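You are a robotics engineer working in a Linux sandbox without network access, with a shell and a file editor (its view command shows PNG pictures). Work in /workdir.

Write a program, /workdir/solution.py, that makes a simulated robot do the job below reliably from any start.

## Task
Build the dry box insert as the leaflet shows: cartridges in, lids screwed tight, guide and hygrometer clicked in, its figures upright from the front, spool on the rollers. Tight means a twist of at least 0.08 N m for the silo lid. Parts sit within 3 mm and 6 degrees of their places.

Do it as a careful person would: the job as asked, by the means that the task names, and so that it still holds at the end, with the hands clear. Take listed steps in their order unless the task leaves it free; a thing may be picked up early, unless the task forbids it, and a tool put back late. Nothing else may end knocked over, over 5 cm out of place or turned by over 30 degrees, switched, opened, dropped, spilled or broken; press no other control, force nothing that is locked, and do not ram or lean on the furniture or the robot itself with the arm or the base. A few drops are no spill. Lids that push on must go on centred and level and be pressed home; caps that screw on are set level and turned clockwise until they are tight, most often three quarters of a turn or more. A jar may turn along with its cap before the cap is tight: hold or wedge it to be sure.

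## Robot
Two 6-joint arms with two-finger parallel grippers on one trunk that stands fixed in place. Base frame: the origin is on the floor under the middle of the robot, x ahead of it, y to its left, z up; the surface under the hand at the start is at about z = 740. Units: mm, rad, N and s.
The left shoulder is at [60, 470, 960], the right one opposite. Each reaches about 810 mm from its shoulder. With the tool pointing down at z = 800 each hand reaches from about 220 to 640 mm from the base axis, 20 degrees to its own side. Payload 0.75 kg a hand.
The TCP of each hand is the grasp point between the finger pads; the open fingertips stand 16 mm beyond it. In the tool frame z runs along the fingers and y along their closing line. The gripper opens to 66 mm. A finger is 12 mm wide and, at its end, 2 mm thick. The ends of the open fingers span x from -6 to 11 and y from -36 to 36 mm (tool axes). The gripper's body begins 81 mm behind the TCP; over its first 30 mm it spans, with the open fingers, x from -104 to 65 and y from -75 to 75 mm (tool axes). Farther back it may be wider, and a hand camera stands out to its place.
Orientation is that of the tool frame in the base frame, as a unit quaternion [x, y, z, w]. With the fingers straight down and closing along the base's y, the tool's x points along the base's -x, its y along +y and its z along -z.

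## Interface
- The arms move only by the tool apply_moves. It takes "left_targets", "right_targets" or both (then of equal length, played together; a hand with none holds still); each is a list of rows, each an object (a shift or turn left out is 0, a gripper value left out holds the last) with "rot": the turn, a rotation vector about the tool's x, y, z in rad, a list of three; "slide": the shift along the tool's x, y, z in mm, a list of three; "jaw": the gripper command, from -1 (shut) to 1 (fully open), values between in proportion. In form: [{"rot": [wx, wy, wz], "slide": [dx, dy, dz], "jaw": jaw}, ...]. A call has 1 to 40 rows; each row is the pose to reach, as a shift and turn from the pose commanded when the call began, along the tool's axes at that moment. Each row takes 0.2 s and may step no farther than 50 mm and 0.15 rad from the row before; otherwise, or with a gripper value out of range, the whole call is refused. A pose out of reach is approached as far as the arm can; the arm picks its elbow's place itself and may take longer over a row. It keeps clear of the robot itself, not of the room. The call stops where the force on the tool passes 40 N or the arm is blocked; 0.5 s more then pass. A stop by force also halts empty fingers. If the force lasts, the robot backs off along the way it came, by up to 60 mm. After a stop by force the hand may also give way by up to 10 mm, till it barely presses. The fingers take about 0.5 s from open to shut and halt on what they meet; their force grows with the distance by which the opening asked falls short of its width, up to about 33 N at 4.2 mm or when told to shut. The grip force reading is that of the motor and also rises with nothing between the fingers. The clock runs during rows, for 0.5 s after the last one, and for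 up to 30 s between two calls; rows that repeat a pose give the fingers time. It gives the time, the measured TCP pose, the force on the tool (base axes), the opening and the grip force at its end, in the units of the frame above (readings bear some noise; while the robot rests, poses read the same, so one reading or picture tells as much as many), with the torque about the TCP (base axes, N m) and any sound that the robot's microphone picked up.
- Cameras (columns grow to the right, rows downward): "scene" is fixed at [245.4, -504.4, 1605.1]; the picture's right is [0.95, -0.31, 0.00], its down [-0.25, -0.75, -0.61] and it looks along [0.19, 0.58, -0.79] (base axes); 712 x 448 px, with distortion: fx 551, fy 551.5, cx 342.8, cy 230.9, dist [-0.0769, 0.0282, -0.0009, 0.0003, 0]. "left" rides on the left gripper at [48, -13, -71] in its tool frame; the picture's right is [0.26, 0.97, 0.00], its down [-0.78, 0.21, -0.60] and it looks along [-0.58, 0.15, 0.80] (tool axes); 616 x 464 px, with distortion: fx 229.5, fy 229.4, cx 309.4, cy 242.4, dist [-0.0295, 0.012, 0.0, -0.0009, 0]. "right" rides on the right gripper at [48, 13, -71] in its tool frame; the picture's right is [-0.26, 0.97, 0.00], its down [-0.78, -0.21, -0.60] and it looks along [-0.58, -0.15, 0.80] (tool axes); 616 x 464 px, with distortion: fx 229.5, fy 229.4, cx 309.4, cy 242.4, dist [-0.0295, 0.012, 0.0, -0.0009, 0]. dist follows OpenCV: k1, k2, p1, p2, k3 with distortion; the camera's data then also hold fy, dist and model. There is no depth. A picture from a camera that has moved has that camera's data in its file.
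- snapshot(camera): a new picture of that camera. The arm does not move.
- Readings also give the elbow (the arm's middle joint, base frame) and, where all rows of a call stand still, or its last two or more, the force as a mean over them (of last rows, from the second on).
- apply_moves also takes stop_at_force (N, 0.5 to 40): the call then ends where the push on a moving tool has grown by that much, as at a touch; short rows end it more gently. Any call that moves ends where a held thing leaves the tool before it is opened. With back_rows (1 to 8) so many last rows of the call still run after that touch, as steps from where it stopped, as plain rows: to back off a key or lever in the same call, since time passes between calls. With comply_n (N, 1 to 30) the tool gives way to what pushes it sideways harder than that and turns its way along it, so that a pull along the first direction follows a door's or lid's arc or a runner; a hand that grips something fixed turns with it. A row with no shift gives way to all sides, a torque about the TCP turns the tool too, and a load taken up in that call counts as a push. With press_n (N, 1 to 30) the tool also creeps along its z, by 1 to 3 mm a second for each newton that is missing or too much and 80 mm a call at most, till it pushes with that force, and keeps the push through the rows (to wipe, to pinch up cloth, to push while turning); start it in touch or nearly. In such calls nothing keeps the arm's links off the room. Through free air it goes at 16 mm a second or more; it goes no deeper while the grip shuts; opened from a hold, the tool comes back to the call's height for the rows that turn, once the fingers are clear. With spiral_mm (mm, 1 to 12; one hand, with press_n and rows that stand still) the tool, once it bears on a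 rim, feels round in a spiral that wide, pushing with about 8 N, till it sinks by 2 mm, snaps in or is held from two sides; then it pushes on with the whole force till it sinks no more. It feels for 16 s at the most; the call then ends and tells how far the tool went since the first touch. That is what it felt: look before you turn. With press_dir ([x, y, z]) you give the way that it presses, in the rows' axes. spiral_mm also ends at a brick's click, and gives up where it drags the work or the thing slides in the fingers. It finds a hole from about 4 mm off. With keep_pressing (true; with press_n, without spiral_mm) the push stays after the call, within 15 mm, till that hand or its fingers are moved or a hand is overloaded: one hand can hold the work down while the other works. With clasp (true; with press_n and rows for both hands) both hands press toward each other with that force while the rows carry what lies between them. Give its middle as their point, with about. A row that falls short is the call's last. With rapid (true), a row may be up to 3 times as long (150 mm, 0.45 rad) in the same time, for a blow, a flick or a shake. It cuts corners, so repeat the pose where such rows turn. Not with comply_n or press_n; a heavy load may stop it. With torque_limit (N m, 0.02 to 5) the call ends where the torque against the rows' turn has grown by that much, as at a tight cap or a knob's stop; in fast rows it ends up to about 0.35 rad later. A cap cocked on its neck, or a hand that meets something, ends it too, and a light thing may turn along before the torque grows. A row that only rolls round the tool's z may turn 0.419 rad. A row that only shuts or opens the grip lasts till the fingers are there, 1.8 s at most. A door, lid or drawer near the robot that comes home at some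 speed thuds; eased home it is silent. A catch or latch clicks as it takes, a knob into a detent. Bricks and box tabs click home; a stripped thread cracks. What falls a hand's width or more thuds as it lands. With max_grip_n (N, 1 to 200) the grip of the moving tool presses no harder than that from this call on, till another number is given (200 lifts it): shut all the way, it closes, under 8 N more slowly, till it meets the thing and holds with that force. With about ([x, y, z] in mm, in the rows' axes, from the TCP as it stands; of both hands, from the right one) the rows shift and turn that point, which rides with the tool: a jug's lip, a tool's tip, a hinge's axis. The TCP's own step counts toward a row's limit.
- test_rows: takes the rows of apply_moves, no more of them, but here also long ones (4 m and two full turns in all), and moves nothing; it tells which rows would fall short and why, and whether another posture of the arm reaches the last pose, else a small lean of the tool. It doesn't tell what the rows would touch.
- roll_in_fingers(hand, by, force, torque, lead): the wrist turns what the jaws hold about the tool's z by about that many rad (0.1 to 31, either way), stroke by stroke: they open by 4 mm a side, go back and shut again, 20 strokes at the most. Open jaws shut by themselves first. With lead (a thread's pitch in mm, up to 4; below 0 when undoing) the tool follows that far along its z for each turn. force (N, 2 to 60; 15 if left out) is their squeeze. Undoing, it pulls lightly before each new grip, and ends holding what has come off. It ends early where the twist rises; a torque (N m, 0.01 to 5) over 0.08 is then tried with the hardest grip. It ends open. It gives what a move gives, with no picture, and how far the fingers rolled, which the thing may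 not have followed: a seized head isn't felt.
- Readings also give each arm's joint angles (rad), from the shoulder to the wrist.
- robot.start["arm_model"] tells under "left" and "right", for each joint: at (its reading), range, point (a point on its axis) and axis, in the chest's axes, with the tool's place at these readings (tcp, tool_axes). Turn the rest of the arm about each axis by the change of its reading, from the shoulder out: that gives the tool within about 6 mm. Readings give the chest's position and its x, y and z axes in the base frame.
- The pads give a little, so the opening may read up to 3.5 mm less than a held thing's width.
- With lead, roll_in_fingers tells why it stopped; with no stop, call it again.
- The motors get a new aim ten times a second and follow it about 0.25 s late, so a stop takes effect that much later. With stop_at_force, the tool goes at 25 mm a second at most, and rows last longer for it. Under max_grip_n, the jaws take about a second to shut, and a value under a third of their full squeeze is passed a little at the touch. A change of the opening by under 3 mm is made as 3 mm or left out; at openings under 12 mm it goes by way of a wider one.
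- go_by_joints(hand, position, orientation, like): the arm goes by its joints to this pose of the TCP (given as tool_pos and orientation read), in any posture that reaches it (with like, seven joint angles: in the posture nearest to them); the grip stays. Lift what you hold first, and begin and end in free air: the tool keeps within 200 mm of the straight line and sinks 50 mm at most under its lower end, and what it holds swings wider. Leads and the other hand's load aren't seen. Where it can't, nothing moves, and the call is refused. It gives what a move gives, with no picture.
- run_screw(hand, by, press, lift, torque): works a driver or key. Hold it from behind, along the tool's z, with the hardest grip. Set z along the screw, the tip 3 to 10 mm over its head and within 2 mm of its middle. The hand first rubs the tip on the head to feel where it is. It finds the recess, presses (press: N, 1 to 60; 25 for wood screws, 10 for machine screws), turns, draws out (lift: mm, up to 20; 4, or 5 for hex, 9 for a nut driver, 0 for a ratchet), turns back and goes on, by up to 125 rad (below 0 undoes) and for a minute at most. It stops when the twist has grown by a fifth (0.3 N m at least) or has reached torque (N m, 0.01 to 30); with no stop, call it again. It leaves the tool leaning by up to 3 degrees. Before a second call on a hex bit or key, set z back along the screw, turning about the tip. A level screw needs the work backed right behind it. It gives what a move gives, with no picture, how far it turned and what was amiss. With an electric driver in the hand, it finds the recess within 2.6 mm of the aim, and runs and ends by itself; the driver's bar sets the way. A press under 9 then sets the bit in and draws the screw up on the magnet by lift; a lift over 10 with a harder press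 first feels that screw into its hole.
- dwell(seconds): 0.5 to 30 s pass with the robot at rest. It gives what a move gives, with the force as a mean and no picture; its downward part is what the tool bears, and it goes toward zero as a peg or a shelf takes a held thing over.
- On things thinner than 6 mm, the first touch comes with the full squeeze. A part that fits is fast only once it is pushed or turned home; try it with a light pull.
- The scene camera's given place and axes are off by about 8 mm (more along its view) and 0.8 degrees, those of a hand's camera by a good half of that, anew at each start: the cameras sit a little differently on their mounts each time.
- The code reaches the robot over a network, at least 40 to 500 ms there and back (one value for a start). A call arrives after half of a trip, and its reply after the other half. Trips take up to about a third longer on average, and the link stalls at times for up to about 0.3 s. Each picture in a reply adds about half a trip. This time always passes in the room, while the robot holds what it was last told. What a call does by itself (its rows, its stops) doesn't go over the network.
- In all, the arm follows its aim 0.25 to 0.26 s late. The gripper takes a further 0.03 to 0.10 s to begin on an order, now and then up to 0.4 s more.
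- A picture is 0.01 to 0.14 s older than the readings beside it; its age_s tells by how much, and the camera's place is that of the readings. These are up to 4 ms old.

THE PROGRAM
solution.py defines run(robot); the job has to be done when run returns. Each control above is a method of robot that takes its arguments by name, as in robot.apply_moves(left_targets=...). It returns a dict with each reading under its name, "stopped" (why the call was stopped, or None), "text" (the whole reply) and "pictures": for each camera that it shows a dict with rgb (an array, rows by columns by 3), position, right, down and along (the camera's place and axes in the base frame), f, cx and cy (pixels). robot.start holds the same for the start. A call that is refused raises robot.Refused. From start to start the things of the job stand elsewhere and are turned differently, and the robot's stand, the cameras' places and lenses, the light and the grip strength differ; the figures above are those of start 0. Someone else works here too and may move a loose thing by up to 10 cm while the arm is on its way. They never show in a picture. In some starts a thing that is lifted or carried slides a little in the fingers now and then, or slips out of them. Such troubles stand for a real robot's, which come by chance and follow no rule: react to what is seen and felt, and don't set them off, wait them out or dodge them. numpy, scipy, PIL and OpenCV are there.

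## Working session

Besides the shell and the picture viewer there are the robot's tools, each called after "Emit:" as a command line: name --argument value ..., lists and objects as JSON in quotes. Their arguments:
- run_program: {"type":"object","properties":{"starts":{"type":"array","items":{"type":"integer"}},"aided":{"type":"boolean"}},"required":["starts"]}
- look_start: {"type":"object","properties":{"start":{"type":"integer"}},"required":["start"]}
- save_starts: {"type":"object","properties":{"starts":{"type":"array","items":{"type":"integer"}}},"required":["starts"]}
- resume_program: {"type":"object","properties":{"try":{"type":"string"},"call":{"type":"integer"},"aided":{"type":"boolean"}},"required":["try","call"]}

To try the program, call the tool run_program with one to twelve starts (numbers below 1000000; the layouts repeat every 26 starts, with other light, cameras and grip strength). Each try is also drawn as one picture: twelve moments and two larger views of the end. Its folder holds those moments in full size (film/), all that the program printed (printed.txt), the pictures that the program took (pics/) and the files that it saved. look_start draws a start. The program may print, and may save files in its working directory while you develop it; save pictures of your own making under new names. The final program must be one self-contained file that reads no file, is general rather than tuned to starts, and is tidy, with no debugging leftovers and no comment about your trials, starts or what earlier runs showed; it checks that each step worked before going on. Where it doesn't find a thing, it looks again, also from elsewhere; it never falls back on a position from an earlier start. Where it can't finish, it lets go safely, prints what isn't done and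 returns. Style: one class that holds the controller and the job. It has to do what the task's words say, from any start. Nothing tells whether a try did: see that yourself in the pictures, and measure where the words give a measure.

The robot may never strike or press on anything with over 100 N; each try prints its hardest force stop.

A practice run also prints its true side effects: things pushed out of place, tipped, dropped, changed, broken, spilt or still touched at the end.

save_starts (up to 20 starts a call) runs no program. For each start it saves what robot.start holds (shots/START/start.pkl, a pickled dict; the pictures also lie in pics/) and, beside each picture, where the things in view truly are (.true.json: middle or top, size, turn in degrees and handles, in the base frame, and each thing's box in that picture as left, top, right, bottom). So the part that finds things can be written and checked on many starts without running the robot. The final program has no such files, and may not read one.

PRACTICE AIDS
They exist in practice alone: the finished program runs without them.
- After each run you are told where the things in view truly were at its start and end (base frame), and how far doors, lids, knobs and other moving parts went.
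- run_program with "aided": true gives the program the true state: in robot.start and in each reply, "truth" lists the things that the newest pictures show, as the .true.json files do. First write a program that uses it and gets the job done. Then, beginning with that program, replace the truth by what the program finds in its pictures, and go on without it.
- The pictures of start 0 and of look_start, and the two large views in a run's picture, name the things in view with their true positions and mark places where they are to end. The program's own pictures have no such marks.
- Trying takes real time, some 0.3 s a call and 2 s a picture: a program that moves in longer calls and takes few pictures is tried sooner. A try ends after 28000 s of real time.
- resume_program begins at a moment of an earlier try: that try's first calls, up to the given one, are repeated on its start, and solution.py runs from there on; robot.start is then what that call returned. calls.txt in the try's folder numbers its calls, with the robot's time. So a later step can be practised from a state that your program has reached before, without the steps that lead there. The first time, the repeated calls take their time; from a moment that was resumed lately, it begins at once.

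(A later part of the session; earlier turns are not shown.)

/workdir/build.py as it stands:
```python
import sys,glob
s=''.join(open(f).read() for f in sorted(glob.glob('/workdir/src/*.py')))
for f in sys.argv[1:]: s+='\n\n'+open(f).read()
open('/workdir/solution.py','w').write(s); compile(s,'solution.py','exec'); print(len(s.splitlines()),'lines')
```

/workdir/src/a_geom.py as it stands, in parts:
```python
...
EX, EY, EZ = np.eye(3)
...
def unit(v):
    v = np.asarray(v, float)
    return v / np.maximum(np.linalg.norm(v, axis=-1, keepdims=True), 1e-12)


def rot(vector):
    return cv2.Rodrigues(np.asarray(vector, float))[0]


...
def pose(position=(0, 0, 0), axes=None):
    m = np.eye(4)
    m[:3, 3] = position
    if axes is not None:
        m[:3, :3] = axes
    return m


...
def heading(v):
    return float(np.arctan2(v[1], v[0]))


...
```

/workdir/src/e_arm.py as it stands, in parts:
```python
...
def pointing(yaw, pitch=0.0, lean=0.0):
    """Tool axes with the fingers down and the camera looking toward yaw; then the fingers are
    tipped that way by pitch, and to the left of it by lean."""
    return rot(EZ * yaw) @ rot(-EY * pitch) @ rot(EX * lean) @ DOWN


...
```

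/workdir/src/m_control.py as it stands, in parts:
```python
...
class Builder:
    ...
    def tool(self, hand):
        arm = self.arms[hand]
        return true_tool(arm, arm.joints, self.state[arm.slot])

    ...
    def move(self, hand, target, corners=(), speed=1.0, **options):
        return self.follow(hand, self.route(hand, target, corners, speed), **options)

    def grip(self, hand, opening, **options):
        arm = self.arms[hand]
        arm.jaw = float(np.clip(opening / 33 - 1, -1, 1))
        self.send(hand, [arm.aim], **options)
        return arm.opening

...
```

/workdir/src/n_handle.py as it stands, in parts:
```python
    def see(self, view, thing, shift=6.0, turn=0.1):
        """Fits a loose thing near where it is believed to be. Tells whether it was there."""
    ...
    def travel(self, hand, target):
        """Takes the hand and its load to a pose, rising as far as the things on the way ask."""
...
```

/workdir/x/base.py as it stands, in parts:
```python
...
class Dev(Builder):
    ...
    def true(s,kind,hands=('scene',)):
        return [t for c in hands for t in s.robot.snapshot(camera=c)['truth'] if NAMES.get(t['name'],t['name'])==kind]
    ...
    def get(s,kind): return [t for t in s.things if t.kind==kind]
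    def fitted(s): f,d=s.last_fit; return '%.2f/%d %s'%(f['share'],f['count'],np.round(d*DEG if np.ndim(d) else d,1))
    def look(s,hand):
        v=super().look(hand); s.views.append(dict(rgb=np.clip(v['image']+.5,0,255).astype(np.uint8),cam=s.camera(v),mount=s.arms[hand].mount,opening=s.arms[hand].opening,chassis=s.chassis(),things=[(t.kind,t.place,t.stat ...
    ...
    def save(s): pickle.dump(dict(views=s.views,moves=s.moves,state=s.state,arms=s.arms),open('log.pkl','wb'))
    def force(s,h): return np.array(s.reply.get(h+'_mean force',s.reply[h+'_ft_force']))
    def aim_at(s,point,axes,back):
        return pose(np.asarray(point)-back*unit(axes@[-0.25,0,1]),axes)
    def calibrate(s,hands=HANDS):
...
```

Emit:
run_program --starts '[2,25]' --aided true

```text
start 2: the program ran to its end; ended at 78 s after 55 calls; force stops 0; side effects: db spool is still touched; picture: runs/010_start2/film.png
truly, at the start (base frame, mm): insert chassis middle [436.0, -102.0, 762.0], turned -96.0 degrees; spool roller middle [456.0, 213.0, 760.0], turned -33.0 degrees; spool roller middle [426.0, 167.0, 760.0], turned -33.0 degrees; desiccant cartridge middle [607.0, -178.0, 767.0], turned 163.0 degrees; desiccant cartridge middle [453.0, -361.0, 767.0], turned -25.0 degrees; sample spool middle [715.0, 94.0, 815.0], turned -102.0 degrees; silo lid middle [674.0, -225.0, 754.0], turned -124.0 degrees; silo lid middle [553.0, -416.0, 754.0], turned -48.0 degrees; hygrometer middle [680.0, -357.0, 750.0], turned -28.0 degrees; filament guide middle [484.0, 257.0, 785.0], turned -123.0 degrees; roller rest middle [452.0, 208.0, 750.0], turned -123.0 degrees; spool chock middle [715.0, 94.0, 752.0], turned -102.0 degrees
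truly, at the end (base frame, mm): insert chassis middle [436.0, -102.0, 762.0], turned -96.0 degrees; spool roller middle [456.0, 213.0, 760.0], turned -33.0 degrees; spool roller middle [426.0, 167.0, 760.0], turned -33.0 degrees; desiccant cartridge middle [607.0, -178.0, 767.0], turned 163.0 degrees; desiccant cartridge middle [453.0, -361.0, 767.0], turned -25.0 degrees; sample spool middle [678.0, 105.0, 819.0], turned -102.0 degrees; silo lid middle [674.0, -225.0, 754.0], turned -124.0 degrees; silo lid middle [553.0, -416.0, 754.0], turned -48.0 degrees; hygrometer middle [680.0, -357.0, 750.0], turned -28.0 degrees; filament guide middle [484.0, 257.0, 785.0], turned -123.0 degrees; spool chock middle [705.0, 99.0, 752.0], turned -102.0 degrees; roller rest middle [452.0, 208.0, 750.0], turned -123.0 degrees; leaflet middle [869.0, -80.0, 873.0], turned -90.0 degrees
ook True 0.66 438 chi 3 [-17.9  -5.1   7.9  61.8  -2.3   0.6] [0.1 0.1 1.6] ch [ 4.1 -1.8 -0.2]
True 0.86/293 [ 3.7 -1.4 -1.1  0.1 -0.5  0. ]
H [-0.4 -3.5  1.6] [ 0.  -0.2 -0.7] F [-5.4  4.3  3.9] [0.01, 0.14, -0.02] lag [  3.7  -6.6   2.1   9.3 -12.7   2.3] 62.0
G [-4.2 -1.8  0.8] [ 0.3 -0.1 -0.3] F [-9.1  6.2  4.2] [0.0, -0.17, 0.07] lag [  6.6 -23.8  37.5   2.5   8.8   9.2] 62.0
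shut [-3.4 -1.6  2.8] [-0.  -0.2 -0.3] F [-3.8  2.6  3.9] [-0.05, 0.01, 0.0] lag [  5.4 -23.7  34.1  -2.5  10.1  13.2] 41.6
up10 [-3.9 -1.2 -6.7] [ 0.8 -0.4 -0.4] F [ 11.4  -8.1 -10.6] [-0.02, -0.18, 0.1] lag [ 5.7 18.7 33.2 -5.7  5.6 23. ] 41.6
  TRUE spool [715.0, 94.0, 816.0] -102.0 89 [745.0, 886.0]
  TRUE spool chock [715.0, 94.0, 752.0] -102.0 0 [740.0, 765.0]
up20 [ -4.9  -0.2 -15.7] [ 1.7 -0.2 -0.2] F [ 11.3  -7.6 -11.7] [0.07, 0.01, -0.07] lag [ 6.3 28.  34.9  6.5  2.5 15. ] 41.6
  TRUE spool [713.0, 95.0, 817.0] -102.0 88 [746.0, 888.0]
  TRUE spool chock [712.0, 95.0, 752.0] -102.0 0 [740.0, 765.0]
up30 [ -5.6  -0.2 -26.2] [ 2.5 -0.4  0.2] F [ 19.5 -13.6 -16.8] [-0.02, -0.3, 0.03] lag [ 6.  43.4 31.9  3.4 -0.8 15.6] 41.6
  TRUE spool [712.0, 96.0, 816.0] -102.0 88 [745.0, 887.0]
  TRUE spool chock [710.0, 96.0, 752.0] -103.0 0 [740.0, 765.0]
up40 [ -6.7   1.2 -33.2] [ 2.9 -0.1  0.4] F [  8.4  -5.9 -14.6] [0.01, -0.13, 0.08] lag [ 6.8 50.1 38.   7.7  5.3 13.7] 41.6
  TRUE spool [711.0, 97.0, 819.0] -102.0 87 [748.0, 891.0]
  TRUE spool chock [707.0, 98.0, 752.0] -102.0 0 [740.0, 765.0]
up50 [ -7.6   1.4 -45.7] [ 3.6 -0.4  0.8] F [ 21.9 -16.1 -21.1] [-0.06, -0.2, 0.07] lag [ 5.7 67.5 38.8 -7.   4.6 25.4] 41.6
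  TRUE spool [709.0, 98.0, 817.0] -102.0 86 [745.0, 889.0]
  TRUE spool chock [707.0, 98.0, 752.0] -103.0 0 [740.0, 765.0]
up60 [ -8.    1.5 -55.8] [ 4.4 -0.3  1. ] F [ 2.2 -1.8 -1.1] [-0.04, -0.01, 0.03] lag [ 5.9 82.8 34.7 -0.5  4.2 21.7] 41.2
  TRUE spool [709.0, 98.0, 817.0] -101.0 86 [745.0, 888.0]
  TRUE spool chock [706.0, 99.0, 752.0] -102.0 0 [740.0, 765.0]
up70 [ -8.6   1.6 -65.9] [ 5.  -0.1  1.3] F [ 4.1 -2.5 -3.7] [-0.04, -0.31, 0.04] lag [ 7.5 98.2 31.6  6.7  7.2 14.8] 41.2
  TRUE spool [708.0, 98.0, 816.0] -101.0 87 [745.0, 888.0]
  TRUE spool chock [705.0, 99.0, 752.0] -102.0 0 [740.0, 765.0]
clock: 72.2
left_tool_pos: [695.5, 75.2, 866.4]
left_orientation: [0.593, 0.423, 0.437, 0.528]
left_ft_force: [4.3, -2.4, -4.2]
left_mean force: [4.13, -2.54, -3.74]
left_wrist_torque: [-0.04, -0.31, 
  TRUE spool [678.0, 105.0, 819.0] -102.0 117 [747.0, 891.0]

start 25: the program ran to its end; ended at 81 s after 53 calls; force stops 0; side effects: none; picture: runs/010_start25/film.png
truly, at the start (base frame, mm): insert chassis middle [512.0, -12.0, 762.0], turned 6.0 degrees; spool roller middle [344.0, 182.0, 760.0], turned 15.0 degrees; spool roller middle [358.0, 129.0, 760.0], turned 15.0 degrees; desiccant cartridge middle [451.0, -132.0, 767.0], turned -93.0 degrees; desiccant cartridge middle [380.0, -257.0, 767.0], turned -129.0 degrees; sample spool middle [589.0, 312.0, 815.0], turned -110.0 degrees; silo lid middle [582.0, -172.0, 754.0], turned -99.0 degrees; silo lid middle [510.0, -228.0, 754.0], turned -82.0 degrees; hygrometer middle [664.0, -210.0, 750.0], turned -26.0 degrees; filament guide middle [330.0, 232.0, 785.0], turned -75.0 degrees; roller rest middle [345.0, 176.0, 750.0], turned -75.0 degrees
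truly, at the end (base frame, mm): insert chassis middle [512.0, -12.0, 762.0], turned 6.0 degrees; spool roller middle [344.0, 182.0, 760.0], turned 15.0 degrees; spool roller middle [358.0, 129.0, 760.0], turned 15.0 degrees; desiccant cartridge middle [451.0, -132.0, 767.0], turned -93.0 degrees; desiccant cartridge middle [380.0, -257.0, 767.0], turned -129.0 degrees; sample spool middle [588.0, 313.0, 815.0], turned -109.0 degrees; silo lid middle [582.0, -172.0, 754.0], turned -99.0 degrees; silo lid middle [510.0, -228.0, 754.0], turned -82.0 degrees; hygrometer middle [664.0, -210.0, 750.0], turned -26.0 degrees; filament guide middle [330.0, 232.0, 785.0], turned -75.0 degrees; spool chock middle [588.0, 313.0, 752.0], turned -109.0 degrees; roller rest middle [345.0, 176.0, 750.0], turned -75.0 degrees; leaflet middle [866.0, -4.0, 873.0], turned -92.0 degrees
0. 1.] ch [-0.9 -1.1  0.1]
 look True 0.74 508 chi 2 [-5.3 -1.5  6.7 12.3  1.1  0.4] [0.  0.  1.8] ch [-1.1 -0.8  0.1]
True 0.92/314 [-0.7 -1.3  0.3 -0.1  0.3  0. ]
H [ 0.7 -3.2 -1. ] [ 0.1  0.6 -0.1] F [ 0.2 -0.2  1.5] [-0.01, 0.15, 0.05] lag [-3.4  2.7 -3.4 17.4  1.  -5.9] 66.0
G [-1.  -2.6 -2.4] [-0.3  0.6 -0. ] F [-1.4  0.5  1.9] [-0.01, 0.14, 0.04] lag [  1.1   3.1 -14.7  20.5  10.8  -6.4] 66.0
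shut [-0.2 -2.6 -2.7] [0.  0.3 0.1] F [ 6.7 -4.3  8. ] [0.03, 0.35, 0.14] lag [ 2.2  1.6 -9.8 15.   2.4 -6.4] 43.8
up10 [-1.8 -1.6 -6.5] [-0.7  0.4  0.2] F [-0.1  0.1 -7.5] [-0.09, -0.11, -0.07] lag [ 1.4 36.   6.4 19.5  0.5 -5.3] 43.8
  TRUE spool [589.0, 313.0, 821.0] -110.0 89 [751.0, 892.0]
  TRUE spool chock [589.0, 313.0, 752.0] -109.0 0 [740.0, 765.0]
up20 [-1.8 -1.1 -8.7] [-0.9  0.3  0.3] F [ 2.6 -1.2 -7.7] [-0.08, -0.17, -0.04] lag [ 1.2 41.1  4.9 17.9  1.7 -5.1] 43.8
  TRUE spool [589.0, 314.0, 829.0] -110.0 89 [758.0, 900.0]
  TRUE spool chock [588.0, 313.0, 752.0] -109.0 0 [740.0, 765.0]
up30 [-0.9 -0.8 -9.3] [-0.8  0.2  0.3] F [ 1.8 -1.  -7.8] [-0.04, -0.16, -0.02] lag [ 0.3 42.4  4.6 16.7 -1.  -5.6] 43.8
  TRUE spool [589.0, 314.0, 838.0] -110.0 89 [768.0, 909.0]
  TRUE spool chock [588.0, 313.0, 752.0] -109.0 0 [740.0, 765.0]
up40 [-1.2 -0.7 -8.9] [-0.8  0.2  0.3] F [ 2.3 -1.  -7.3] [-0.03, -0.21, -0.03] lag [ 0.6 40.   8.  15.9 -1.9 -4.8] 43.8
  TRUE spool [589.0, 314.0, 849.0] -110.0 89 [778.0, 919.0]
  TRUE spool chock [588.0, 313.0, 752.0] -109.0 0 [740.0, 765.0]
up50 [-1.  -0.8 -8.3] [-0.8  0.1  0.4] F [ 1.5 -0.7 -7.3] [0.03, -0.17, -0.06] lag [ 0.8 40.1  6.1 15.3 -0.1 -6.7] 43.8
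  TRUE spool [590.0, 314.0, 859.0] -110.0 89 [789.0, 930.0]
  TRUE spool chock [588.0, 313.0, 752.0] -109.0 0 [740.0, 765.0]
up60 [-1.1 -0.4 -8.8] [-0.9  0.2 -0. ] F [ 1.9 -1.  -7.4] [-0.01, -0.15, -0.05] lag [-0.5 39.   9.3 17.2 -1.8 -0.3] 43.8
  TRUE spool [590.0, 314.0, 869.0] -109.0 89 [798.0, 940.0]
  TRUE spool chock [588.0, 313.0, 752.0] -109.0 0 [740.0, 765.0]
up70 [-1.2 -0.5 -8.4] [-0.9  0.2 -0.1] F [ 1.7 -0.5 -7.4] [-0.05, -0.13, -0.08] lag [-0.2 37.3 11.1 17.2 -1.9  2.6] 43.8
  TRUE spool [590.0, 314.0, 879.0] -109.0 89 [808.0, 950.0]
  TRUE spool chock [588.0, 313.0, 752.0] -109.0 0 [740.0, 765.0]
clock: 72.2
left_tool_pos: [589.4, 311.1, 934.0]
left_orientation: [-0.566, 0.805, 0.105, 0.144]
left_ft_force: [2.4, -0.6, -7.5]
left_mean force: [1.69, -0.53, -7.44]
left_wrist_torque: [-0.05, -0.13
  TRUE spool [588.0, 313.0, 815.0] -109.0 90 [745.0, 885.0]
```

```bash
cd /workdir; python3 -c "
import pickle
D=pickle.load(open('/workdir/runs/010_start2/log.pkl','rb'))
keys=set(D['moves'][0]['read'])
for m in D['moves'][-12:]:
    r=m['read']; print(m['n'],r['clock'],r['left_tool_pos'],r['left_ft_force'],[ (k,r[k]) for k in r if k not in keys and 'mean' not in k and 'allow' not in k],[l for l in r['text'].splitlines() if l.split(':')[0] not in r])
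"
cat > x/e3.py <<'EOF'
def run(robot):
    b=Dev(robot); b.calibrate(('left',)); h='left'; a=b.arms[h]; sp=b.get('spool')[0]
    c=sp.place[:3,3]; ax=sp.place[:3,2]*np.sign(sp.place[:3,2]@(c-a.points[1]))
    T=b.aim_at(c,pointing(heading(ax),R(25)),260); b.travel(h,T); print(b.see(b.look(h),sp),b.fitted())
    c=sp.place[:3,3]; ax=sp.place[:3,2]*np.sign(sp.place[:3,2]@(c-a.points[1]))
    def rep(tag,T):
        t=b.true('spool')[0]
        print(tag,'r %.0f'%np.linalg.norm((b.tool(h)[:3,3]-a.points[1])[:2]),b.tool(h)[:3,3]-T[:3,3],'F',b.force(h),'lag',(a.joints-a.aim)*1000,a.opening,t['centre'],t['tilt'],[t['centre'] for t in b.true('spool chock')])
    A=pointing(heading(ax),np.pi/2)@rot(EZ*np.pi/2)
    G=pose(c+EZ*46-ax*4,A); H=pose(G[:3,3]-ax*60,A)
    b.move(h,pose((0,0,80))@H); b.grip(h,62); b.move(h,H)
    b.move(h,G,speed=.5,free=False); b.grip(h,0); rep('shut',G); inn=unit((a.points[1]-c)*[1,1,0])
    for d in(0,12,24,36,48):
        U=pose(inn*d+EZ*25)@G; st=b.move(h,U,push=EZ*3.,speed=.5); rep('up%d'%d,U)
        if b.tool(h)[2,3]>U[2,3]-8: break
    for d,z in((d+10,45),(d+60,60),(d+120,100),(d+120,60)):
        U=pose(inn*d+EZ*z)@G; st=b.move(h,U,push=EZ*3.,speed=.5); rep('on%d'%d,U); b.look(h)
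    b.save()
EOF
python3 build.py x/base.py x/e3.py
```

```text
3 59.4 [698.0, 73.1, 866.1] [18.8, -13.6, -17.3] [] []
4 61.1 [696.8, 74.5, 868.2] [8.5, -6.8, -14.6] [] []
3 62.3 [697.1, 74.5, 869.1] [9.0, -6.6, -14.2] [] []
4 64.0 [695.9, 74.8, 866.4] [21.7, -16.1, -21.9] [] []
3 65.2 [696.1, 74.8, 866.6] [22.7, -15.4, -21.9] [] []
5 67.2 [695.9, 75.2, 866.4] [25.9, -18.2, -22.6] [] []
3 68.9 [696.0, 75.0, 866.5] [2.2, -1.7, 0.9] [] []
5 71.0 [695.5, 75.2, 866.3] [4.3, -2.5, -3.3] [] []
3 72.2 [695.5, 75.2, 866.4] [4.3, -2.4, -4.2] [] []
7 73.7 [693.3, 75.1, 864.8] [-6.0, 3.3, 23.6] [('left hand out of reach, approached as far as the arm can', 'row 2 (row 2: joint 2 at its end (1 is at the shoulder); short by 9.0 mm and 0.017 rad)')] []
1 74.7 [691.9, 76.2, 852.4] [-4.3, 2.9, 20.7] [] []
14 78.2 [633.1, 89.3, 850.4] [2.7, -2.5, 9.5] [] []
858 lines
```

Emit:
run_program --starts '[2,28,16,14]' --aided true

```text
start 2: the program ran to its end; ended at 67 s after 52 calls; force stops 0; side effects: db spool is still touched; picture: runs/011_start2/film.png
truly, at the start (base frame, mm): insert chassis middle [436.0, -102.0, 762.0], turned -96.0 degrees; spool roller middle [456.0, 213.0, 760.0], turned -33.0 degrees; spool roller middle [426.0, 167.0, 760.0], turned -33.0 degrees; desiccant cartridge middle [607.0, -178.0, 767.0], turned 163.0 degrees; desiccant cartridge middle [453.0, -361.0, 767.0], turned -25.0 degrees; sample spool middle [715.0, 94.0, 815.0], turned -102.0 degrees; silo lid middle [674.0, -225.0, 754.0], turned -124.0 degrees; silo lid middle [553.0, -416.0, 754.0], turned -48.0 degrees; hygrometer middle [680.0, -357.0, 750.0], turned -28.0 degrees; filament guide middle [484.0, 257.0, 785.0], turned -123.0 degrees; roller rest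 middle [452.0, 208.0, 750.0], turned -123.0 degrees; spool chock middle [715.0, 94.0, 752.0], turned -102.0 degrees
truly, at the end (base frame, mm): insert chassis middle [436.0, -102.0, 762.0], turned -96.0 degrees; spool roller middle [456.0, 213.0, 760.0], turned -33.0 degrees; spool roller middle [426.0, 167.0, 760.0], turned -33.0 degrees; desiccant cartridge middle [607.0, -178.0, 767.0], turned 163.0 degrees; desiccant cartridge middle [453.0, -361.0, 767.0], turned -25.0 degrees; sample spool middle [571.0, 180.0, 877.0], turned -101.0 degrees; silo lid middle [674.0, -225.0, 754.0], turned -124.0 degrees; silo lid middle [553.0, -416.0, 754.0], turned -48.0 degrees; hygrometer middle [680.0, -357.0, 750.0], turned -28.0 degrees; filament guide middle [484.0, 257.0, 785.0], turned -123.0 degrees; roller rest middle [452.0, 208.0, 750.0], turned -123.0 degrees; spool chock middle [675.0, 119.0, 752.0], turned -101.0 degrees; leaflet middle [869.0, -80.0, 873.0], turned -90.0 degrees
left mount True [-2.6  0.2  2.2 -0.3  0.2  0.2]
 look True 0.72 558 chi 2 [-14.7  -3.6  -1.   58.9   3.6  12. ] [0.1 0.1 0.4] ch [ 3.8 -1.3  0.2]
 look True 0.70 523 chi 1 [-18.5  -2.2  -0.2  62.    1.5   1.6] [0.1 0.1 1. ] ch [ 4.4 -1.5 -0.2]
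 look True 0.74 430 chi 2 [-17.8  -0.9   0.   61.3   0.9   0.1] [0.1 0.1 1.9] ch [ 4.4 -1.4 -0.3]
 look True 0.67 450 chi 1 [-17.6  -3.5   6.5  61.8  -3.3   3.3] [0.1 0.1 2.2] ch [ 4.3 -1.5 -0.1]
True 0.87/298 [ 4.4 -1.2 -1.5  0.1 -0.2  0. ]
shut r 751 [-5.  -1.7  2.7] F [-5.8  4.1  3.9] lag [  7.3 -31.9  50.7  -9.4  14.7  22. ] 41.6 [716.0, 93.0, 815.0] 90 [[715.0, 94.0, 752.0]]
up0 r 749 [ -6.9  -0.6 -22.1] F [ 25.2 -19.6 -17.9] lag [  7.7  50.2  42.  -17.   17.9  32.3] 41.6 [714.0, 94.0, 816.0] 89 [[714.0, 94.0, 752.0]]
up12 r 735 [ -7.7   1.2 -21.8] F [ 21.2 -15.2 -15.5] lag [ 7.8 45.1 34.9 -1.9  8.9 22.2] 41.6 [702.0, 102.0, 816.0] 89 [[703.0, 102.0, 752.0]]
up24 r 723 [ -7.5   2.1 -21.8] F [ 20.1 -14.1 -16.4] lag [ 6.5 44.5 34.1  3.8  3.3 10.6] 41.6 [692.0, 109.0, 816.0] 89 [[692.0, 110.0, 752.0]]
up36 r 711 [ -7.3   2.5 -21.5] F [ 18.4 -12.6 -17. ] lag [ 4.8 45.6 32.4  1.   2.9  9.8] 41.6 [682.0, 116.0, 816.0] 89 [[682.0, 116.0, 752.0]]
up48 r 700 [-5.   3.6 -3.6] F [ 7.1 -5.4 -9.8] lag [ 2.3 17.4 35.   7.9 -0.4 11.3] 41.6 [674.0, 122.0, 834.0] 90 [[675.0, 119.0, 752.0]]
on58 r 690 [-6.6  0.5 -5.3] F [ 7.5 -5.4 -9.8] lag [ 2.6 18.4 32.9  5.6  2.1 14.2] 41.6 [664.0, 124.0, 852.0] 89 [[675.0, 119.0, 752.0]]
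on108 r 642 [-4.5  1.3 -2.4] F [ 7.3 -5.4 -8.8] lag [ 0.5 22.9 19.7  9.1 -5.  10.2] 41.6 [623.0, 150.0, 870.0] 90 [[675.0, 119.0, 752.0]]
on168 r 580 [-5.6  2.3  1.8] F [ 4.9 -4.6 -9.2] lag [ 1.2 10.4 23.  10.5 -9.7  2.9] 41.6 [570.0, 181.0, 914.0] 90 [[675.0, 119.0, 752.0]]
on168 r 581 [-5.4  0.9  4.6] F [-4.1  3.4  1.2] lag [  8.9 -19.2  34.1  18.6  -2.7   1.4] 41.6 [571.0, 180.0, 877.0] 91 [[675.0, 119.0, 752.0]]

start 28: the program ran to its end; ended at 90 s after 52 calls; force stops 0; side effects: db spool is still touched; picture: runs/011_start28/film.png
truly, at the start (base frame, mm): insert chassis middle [436.0, -102.0, 762.0], turned -96.0 degrees; spool roller middle [456.0, 213.0, 760.0], turned -33.0 degrees; spool roller middle [426.0, 167.0, 760.0], turned -33.0 degrees; desiccant cartridge middle [607.0, -178.0, 767.0], turned 163.0 degrees; desiccant cartridge middle [453.0, -361.0, 767.0], turned -25.0 degrees; sample spool middle [715.0, 94.0, 815.0], turned -102.0 degrees; silo lid middle [674.0, -225.0, 754.0], turned -124.0 degrees; silo lid middle [553.0, -416.0, 754.0], turned -48.0 degrees; hygrometer middle [680.0, -357.0, 750.0], turned -28.0 degrees; filament guide middle [484.0, 257.0, 785.0], turned -123.0 degrees; roller rest middle [452.0, 208.0, 750.0], turned -123.0 degrees
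truly, at the end (base frame, mm): insert chassis middle [436.0, -102.0, 762.0], turned -96.0 degrees; spool roller middle [456.0, 213.0, 760.0], turned -33.0 degrees; spool roller middle [426.0, 167.0, 760.0], turned -33.0 degrees; desiccant cartridge middle [607.0, -178.0, 767.0], turned 163.0 degrees; desiccant cartridge middle [453.0, -361.0, 767.0], turned -25.0 degrees; sample spool middle [571.0, 178.0, 877.0], turned -102.0 degrees; silo lid middle [674.0, -225.0, 754.0], turned -124.0 degrees; silo lid middle [553.0, -416.0, 754.0], turned -48.0 degrees; hygrometer middle [680.0, -357.0, 750.0], turned -28.0 degrees; filament guide middle [484.0, 257.0, 785.0], turned -123.0 degrees; roller rest middle [452.0, 208.0, 750.0], turned -123.0 degrees; spool chock middle [686.0, 112.0, 752.0], turned -102.0 degrees; leaflet middle [869.0, -80.0, 873.0], turned -90.0 degrees
left mount True [-3.6  1.2  0.6 -0.2 -0.2 -0.1]
 look True 0.68 522 chi 2 [-13.5  -3.8  -1.1  55.9   4.5  11.8] [0.1 0.1 0.5] ch [ 3.1 -1.4  0.1]
 look True 0.69 506 chi 2 [-18.9  -2.1  -0.1  61.6   2.2  -2.5] [0.1 0.1 1.3] ch [ 4.3 -1.7 -0.4]
 look True 0.72 407 chi 2 [-17.8  -0.5  -0.1  61.1   0.8  -2.1] [0.1 0.2 2.2] ch [ 4.6 -1.5 -0.4]
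 look True 0.65 428 chi 2 [-17.3  -4.    8.1  61.1  -4.2   2.2] [0.1 0.1 2.4] ch [ 4.4 -1.6 -0.2]
True 0.86/296 [ 4.4 -1.2 -1.3  0.1 -0.4  0. ]
shut r 751 [-3.8 -1.1  2.2] F [-3.2  1.8  3.6] lag [  6.1 -26.   43.2  -6.8   9.2  22.6] 41.6 [716.0, 94.0, 815.0] 90 [[715.0, 94.0, 752.0]]
up0 r 748 [ -6.2   0.6 -21.7] F [ 12.  -10.3 -12.9] lag [ 5.7 41.6 32.9 -0.3 -1.2 15.8] 41.6 [712.0, 96.0, 816.0] 88 [[711.0, 96.0, 752.0]]
up12 r 737 [ -4.6   1.6 -21.9] F [ 21.  -14.8 -16.3] lag [ 3.4 49.6 19.  10.9 -9.8  4.6] 41.6 [704.0, 103.0, 816.0] 88 [[703.0, 104.0, 752.0]]
up24 r 725 [ -5.    1.3 -22. ] F [ 18.4 -14.6 -15.9] lag [ 0.5 53.9 14.6 13.3 -3.8 -1.3] 41.6 [693.0, 109.0, 816.0] 88 [[692.0, 109.0, 752.0]]
up36 r 715 [-3.   1.1 -8.7] F [10.  -8.3 -9.4] lag [ 4.  35.  13.2 15.7 -8.7 -1.4] 41.6 [685.0, 114.0, 830.0] 89 [[686.0, 112.0, 752.0]]
up48 r 703 [-3.6  0.6 -6.9] F [ 9.7 -7.6 -9.2] lag [ -1.1  30.1  17.2  10.  -10.8   2.6] 41.6 [674.0, 120.0, 831.0] 89 [[686.0, 112.0, 752.0]]
on58 r 691 [-4.   2.1 -6.1] F [ 8.3 -5.4 -9.4] lag [ 0.6 25.5 23.5  5.8 -8.3  7.8] 41.6 [665.0, 126.0, 852.0] 89 [[686.0, 112.0, 752.0]]
on108 r 642 [-4.   1.8 -2.4] F [ 7.  -6.  -9.4] lag [ -0.8  20.4  19.8  13.2 -12.3   0.2] 41.6 [622.0, 151.0, 871.0] 89 [[686.0, 112.0, 752.0]]
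on168 r 582 [-4.5  0.8  1.2] F [ 6.5 -4.8 -9. ] lag [  0.6  12.4  16.2   9.2 -20.    2.2] 41.6 [570.0, 180.0, 914.0] 90 [[686.0, 112.0, 752.0]]
on168 r 583 [-4.  -0.4  4.1] F [-4.6  2.7  0.3] lag [  5.1 -19.1  30.9   8.3 -17.4   4.4] 41.5 [571.0, 178.0, 877.0] 90 [[686.0, 112.0, 752.0]]

start 16: the program ran to its end; ended at 61 s after 40 calls; force stops 0; side effects: db spool is still touched; picture: runs/011_start16/film.png
truly, at the start (base frame, mm): insert chassis middle [527.0, -140.0, 762.0], turned 180.0 degrees; spool roller middle [350.0, 160.0, 760.0], turned 40.0 degrees; spool roller middle [385.0, 118.0, 760.0], turned 40.0 degrees; desiccant cartridge middle [417.0, -249.0, 767.0], turned -74.0 degrees; desiccant cartridge middle [470.0, -264.0, 767.0], turned -71.0 degrees; sample spool middle [698.0, 121.0, 815.0], turned -118.0 degrees; silo lid middle [547.0, -261.0, 754.0], turned -95.0 degrees; silo lid middle [482.0, -349.0, 754.0], turned -153.0 degrees; hygrometer middle [695.0, -266.0, 750.0], turned -74.0 degrees; filament guide middle [317.0, 200.0, 785.0], turned -50.0 degrees; roller rest middle [354.0, 156.0, 750.0], turned -50.0 degrees
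truly, at the end (base frame, mm): insert chassis middle [527.0, -140.0, 762.0], turned 180.0 degrees; spool roller middle [350.0, 160.0, 760.0], turned 40.0 degrees; desiccant cartridge middle [417.0, -249.0, 767.0], turned -74.0 degrees; desiccant cartridge middle [470.0, -264.0, 767.0], turned -71.0 degrees; sample spool middle [593.0, 179.0, 874.0], turned -118.0 degrees; silo lid middle [547.0, -261.0, 754.0], turned -95.0 degrees; silo lid middle [482.0, -349.0, 754.0], turned -153.0 degrees; hygrometer middle [695.0, -266.0, 750.0], turned -74.0 degrees; filament guide middle [317.0, 200.0, 785.0], turned -50.0 degrees; spool chock middle [695.0, 122.0, 752.0], turned -118.0 degrees; roller rest middle [354.0, 156.0, 750.0], turned -50.0 degrees; leaflet middle [866.0, -46.0, 873.0], turned -90.0 degrees
left mount True [ 3.3  2.9  6.5 -0.6  0.  -0.3]
 look True 0.70 553 chi 1 [ 1.9 -5.9 -3.9 35.4 -4.7 -9.7] [-0.   0.   0.5] ch [-0.   0.3  1. ]
 look True 0.80 371 chi 5 [ -6.2  -2.2  -2.6  34.  -13.2 -40.6] [-0.   0.1  1.2] ch [-0.8  3.  -0.4]
 look True 0.73 422 chi 2 [ -3.   -1.5  -1.8  32.8 -16.3 -32. ] [-0.   0.1  2.3] ch [-1.3  3.3 -0.1]
 look True 0.70 413 chi 2 [ -4.   -1.2  -2.3  31.5 -15.7 -38.8] [-0.   0.1  1.9] ch [-1.3  3.3 -0.4]
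True 0.90/307 [ 2.7 -0.5 -5.  -0.1 -0.1  0. ]
shut r 730 [ 0.7 -3.   3.2] F [-7.7  4.5  4.8] lag [ 1.7 -5.9  0.3 -0.1  2.8 10. ] 41.3 [698.0, 120.0, 815.0] 90 [[697.0, 121.0, 752.0]]
up0 r 729 [-0.6 -2.3 -7.6] F [ 10.6  -5.2 -10.1] lag [  1.4  46.8 -10.6  -1.4   8.9  10.1] 41.3 [697.0, 121.0, 829.0] 89 [[695.0, 122.0, 752.0]]
on10 r 715 [ -4.4  -0.9 -40.9] F [ 24.  -13.8 -22.7] lag [ 2.6 93.2 -7.2 -0.7 10.2  8.9] 41.3 [682.0, 129.0, 817.0] 86 [[695.0, 122.0, 752.0]]
on60 r 670 [ 0.4 -1.9 -2. ] F [ 9.  -5.1 -9.1] lag [ 3.  35.9 -8.2  6.2 20.8  2.9] 41.3 [645.0, 151.0, 870.0] 89 [[695.0, 122.0, 752.0]]
on120 r 609 [-0.8 -2.  -0.4] F [ 7.  -4.1 -9.2] lag [ 2.9 31.6 -2.6  2.2 13.7  7.5] 41.3 [591.0, 179.0, 912.0] 89 [[695.0, 122.0, 752.0]]
on120 r 609 [ 0.3 -1.9  1.5] F [-5.2  3.2  1.1] lag [ 2.4 -0.7 12.1  5.  12.3  3.6] 41.3 [593.0, 179.0, 874.0] 90 [[695.0, 122.0, 752.0]]

start 14: the program crashed; ended at 44 s after 18 calls; force stops 0; side effects: none; picture: runs/011_start14/film.png
truly, at the start (base frame, mm): insert chassis middle [527.0, 32.0, 762.0], turned 71.0 degrees; spool roller middle [433.0, 326.0, 760.0], turned 21.0 degrees; spool roller middle [453.0, 275.0, 760.0], turned 21.0 degrees; desiccant cartridge middle [382.0, -165.0, 767.0], turned -64.0 degrees; desiccant cartridge middle [442.0, -268.0, 767.0], turned -166.0 degrees; sample spool middle [692.0, 284.0, 815.0], turned -100.0 degrees; silo lid middle [577.0, -197.0, 754.0], turned -92.0 degrees; silo lid middle [536.0, -307.0, 754.0], turned 88.0 degrees; hygrometer middle [698.0, -253.0, 750.0], turned -93.0 degrees; filament guide middle [414.0, 375.0, 785.0], turned -69.0 degrees; roller rest middle [435.0, 321.0, 750.0], turned -69.0 degrees
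truly, at the end (base frame, mm): insert chassis middle [527.0, 32.0, 762.0], turned 71.0 degrees; spool roller middle [433.0, 326.0, 760.0], turned 21.0 degrees; spool roller middle [453.0, 275.0, 760.0], turned 21.0 degrees; desiccant cartridge middle [382.0, -165.0, 767.0], turned -64.0 degrees; desiccant cartridge middle [442.0, -268.0, 767.0], turned -166.0 degrees; sample spool middle [692.0, 284.0, 815.0], turned -100.0 degrees; silo lid middle [577.0, -197.0, 754.0], turned -92.0 degrees; silo lid middle [536.0, -307.0, 754.0], turned 88.0 degrees; hygrometer middle [698.0, -253.0, 750.0], turned -93.0 degrees; filament guide middle [414.0, 375.0, 785.0], turned -69.0 degrees; roller rest middle [435.0, 321.0, 750.0], turned -69.0 degrees; spool chock middle [692.0, 284.0, 752.0], turned -100.0 degrees; leaflet middle [857.0, 45.0, 873.0], turned -91.0 degrees
left mount True [-2.7  1.3 -2.8 -0.   0.1 -0.1]
 look True 0.68 416 chi 1 [-5.7 -2.7 -0.1 23.6  8.7 -4.3] [0.1 0.  0.7] ch [-1.7  1.1  0.7]
 look True 0.64 471 chi 0 [ -6.6  -2.3   0.9  23.6   6.5 -10.4] [0.  0.1 0.8] ch [-2.   0.7  0.4]
 look True 0.78 577 chi 1 [ -6.1  -0.7  -1.2  23.    7.  -10.5] [0.  0.1 1.3] ch [-1.9  0.4  0.3]
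 look True 0.62 292 chi 2 [-5.4 -3.2  2.1 21.7  6.4 -8.8] [0.  0.  0.8] ch [-1.7  0.8  0.4]
True 0.89/305 [ 1.8 -0.9  0.1  0.1 -0.1  0. ]
Traceback (most recent call last):
  File "solution.py", line 852, in run
    b.move(h,G,speed=.5,free=False); b.grip(h,0); rep('shut',G); inn=unit((a.points[1]-c)*[1,1,0])
    ~~~~~~^^^^^^^^^^^^^^^^^^^^^^^^^
  File "solution.py", line 641, in move
    return self.follow(hand, self.route(hand, target, corners, speed), **options)
           ~~~~~~~~~~~^^^^^^^^^^^^^^^^^^^^^^^^^^^^^^^^^^^^^^^^^^^^^^^^^^^^^^^^^^^
  File "solution.py", line 615, in follow
    stopped = self.send(hand, aims + aims[-1:], **options)
  File "solution.py", line 817, in send
    a=s.arms[hand]; st=super().send(hand,aims,**o)
                       ~~~~~~~~~~~~^^^^^^^^^^^^^^^
  File "solution.py", line 585, in send
    self.note(self.robot.apply_moves(**{hand + "_targets": rows}, **options))
              ~~~~~~~~~~~~~~~~~~~~~~^^^^^^^^^^^^^^^^^^^^^^^^^^^^^^^^^^^^^^^^
Refused: row 1 steps farther than a row can; nothing moved
```

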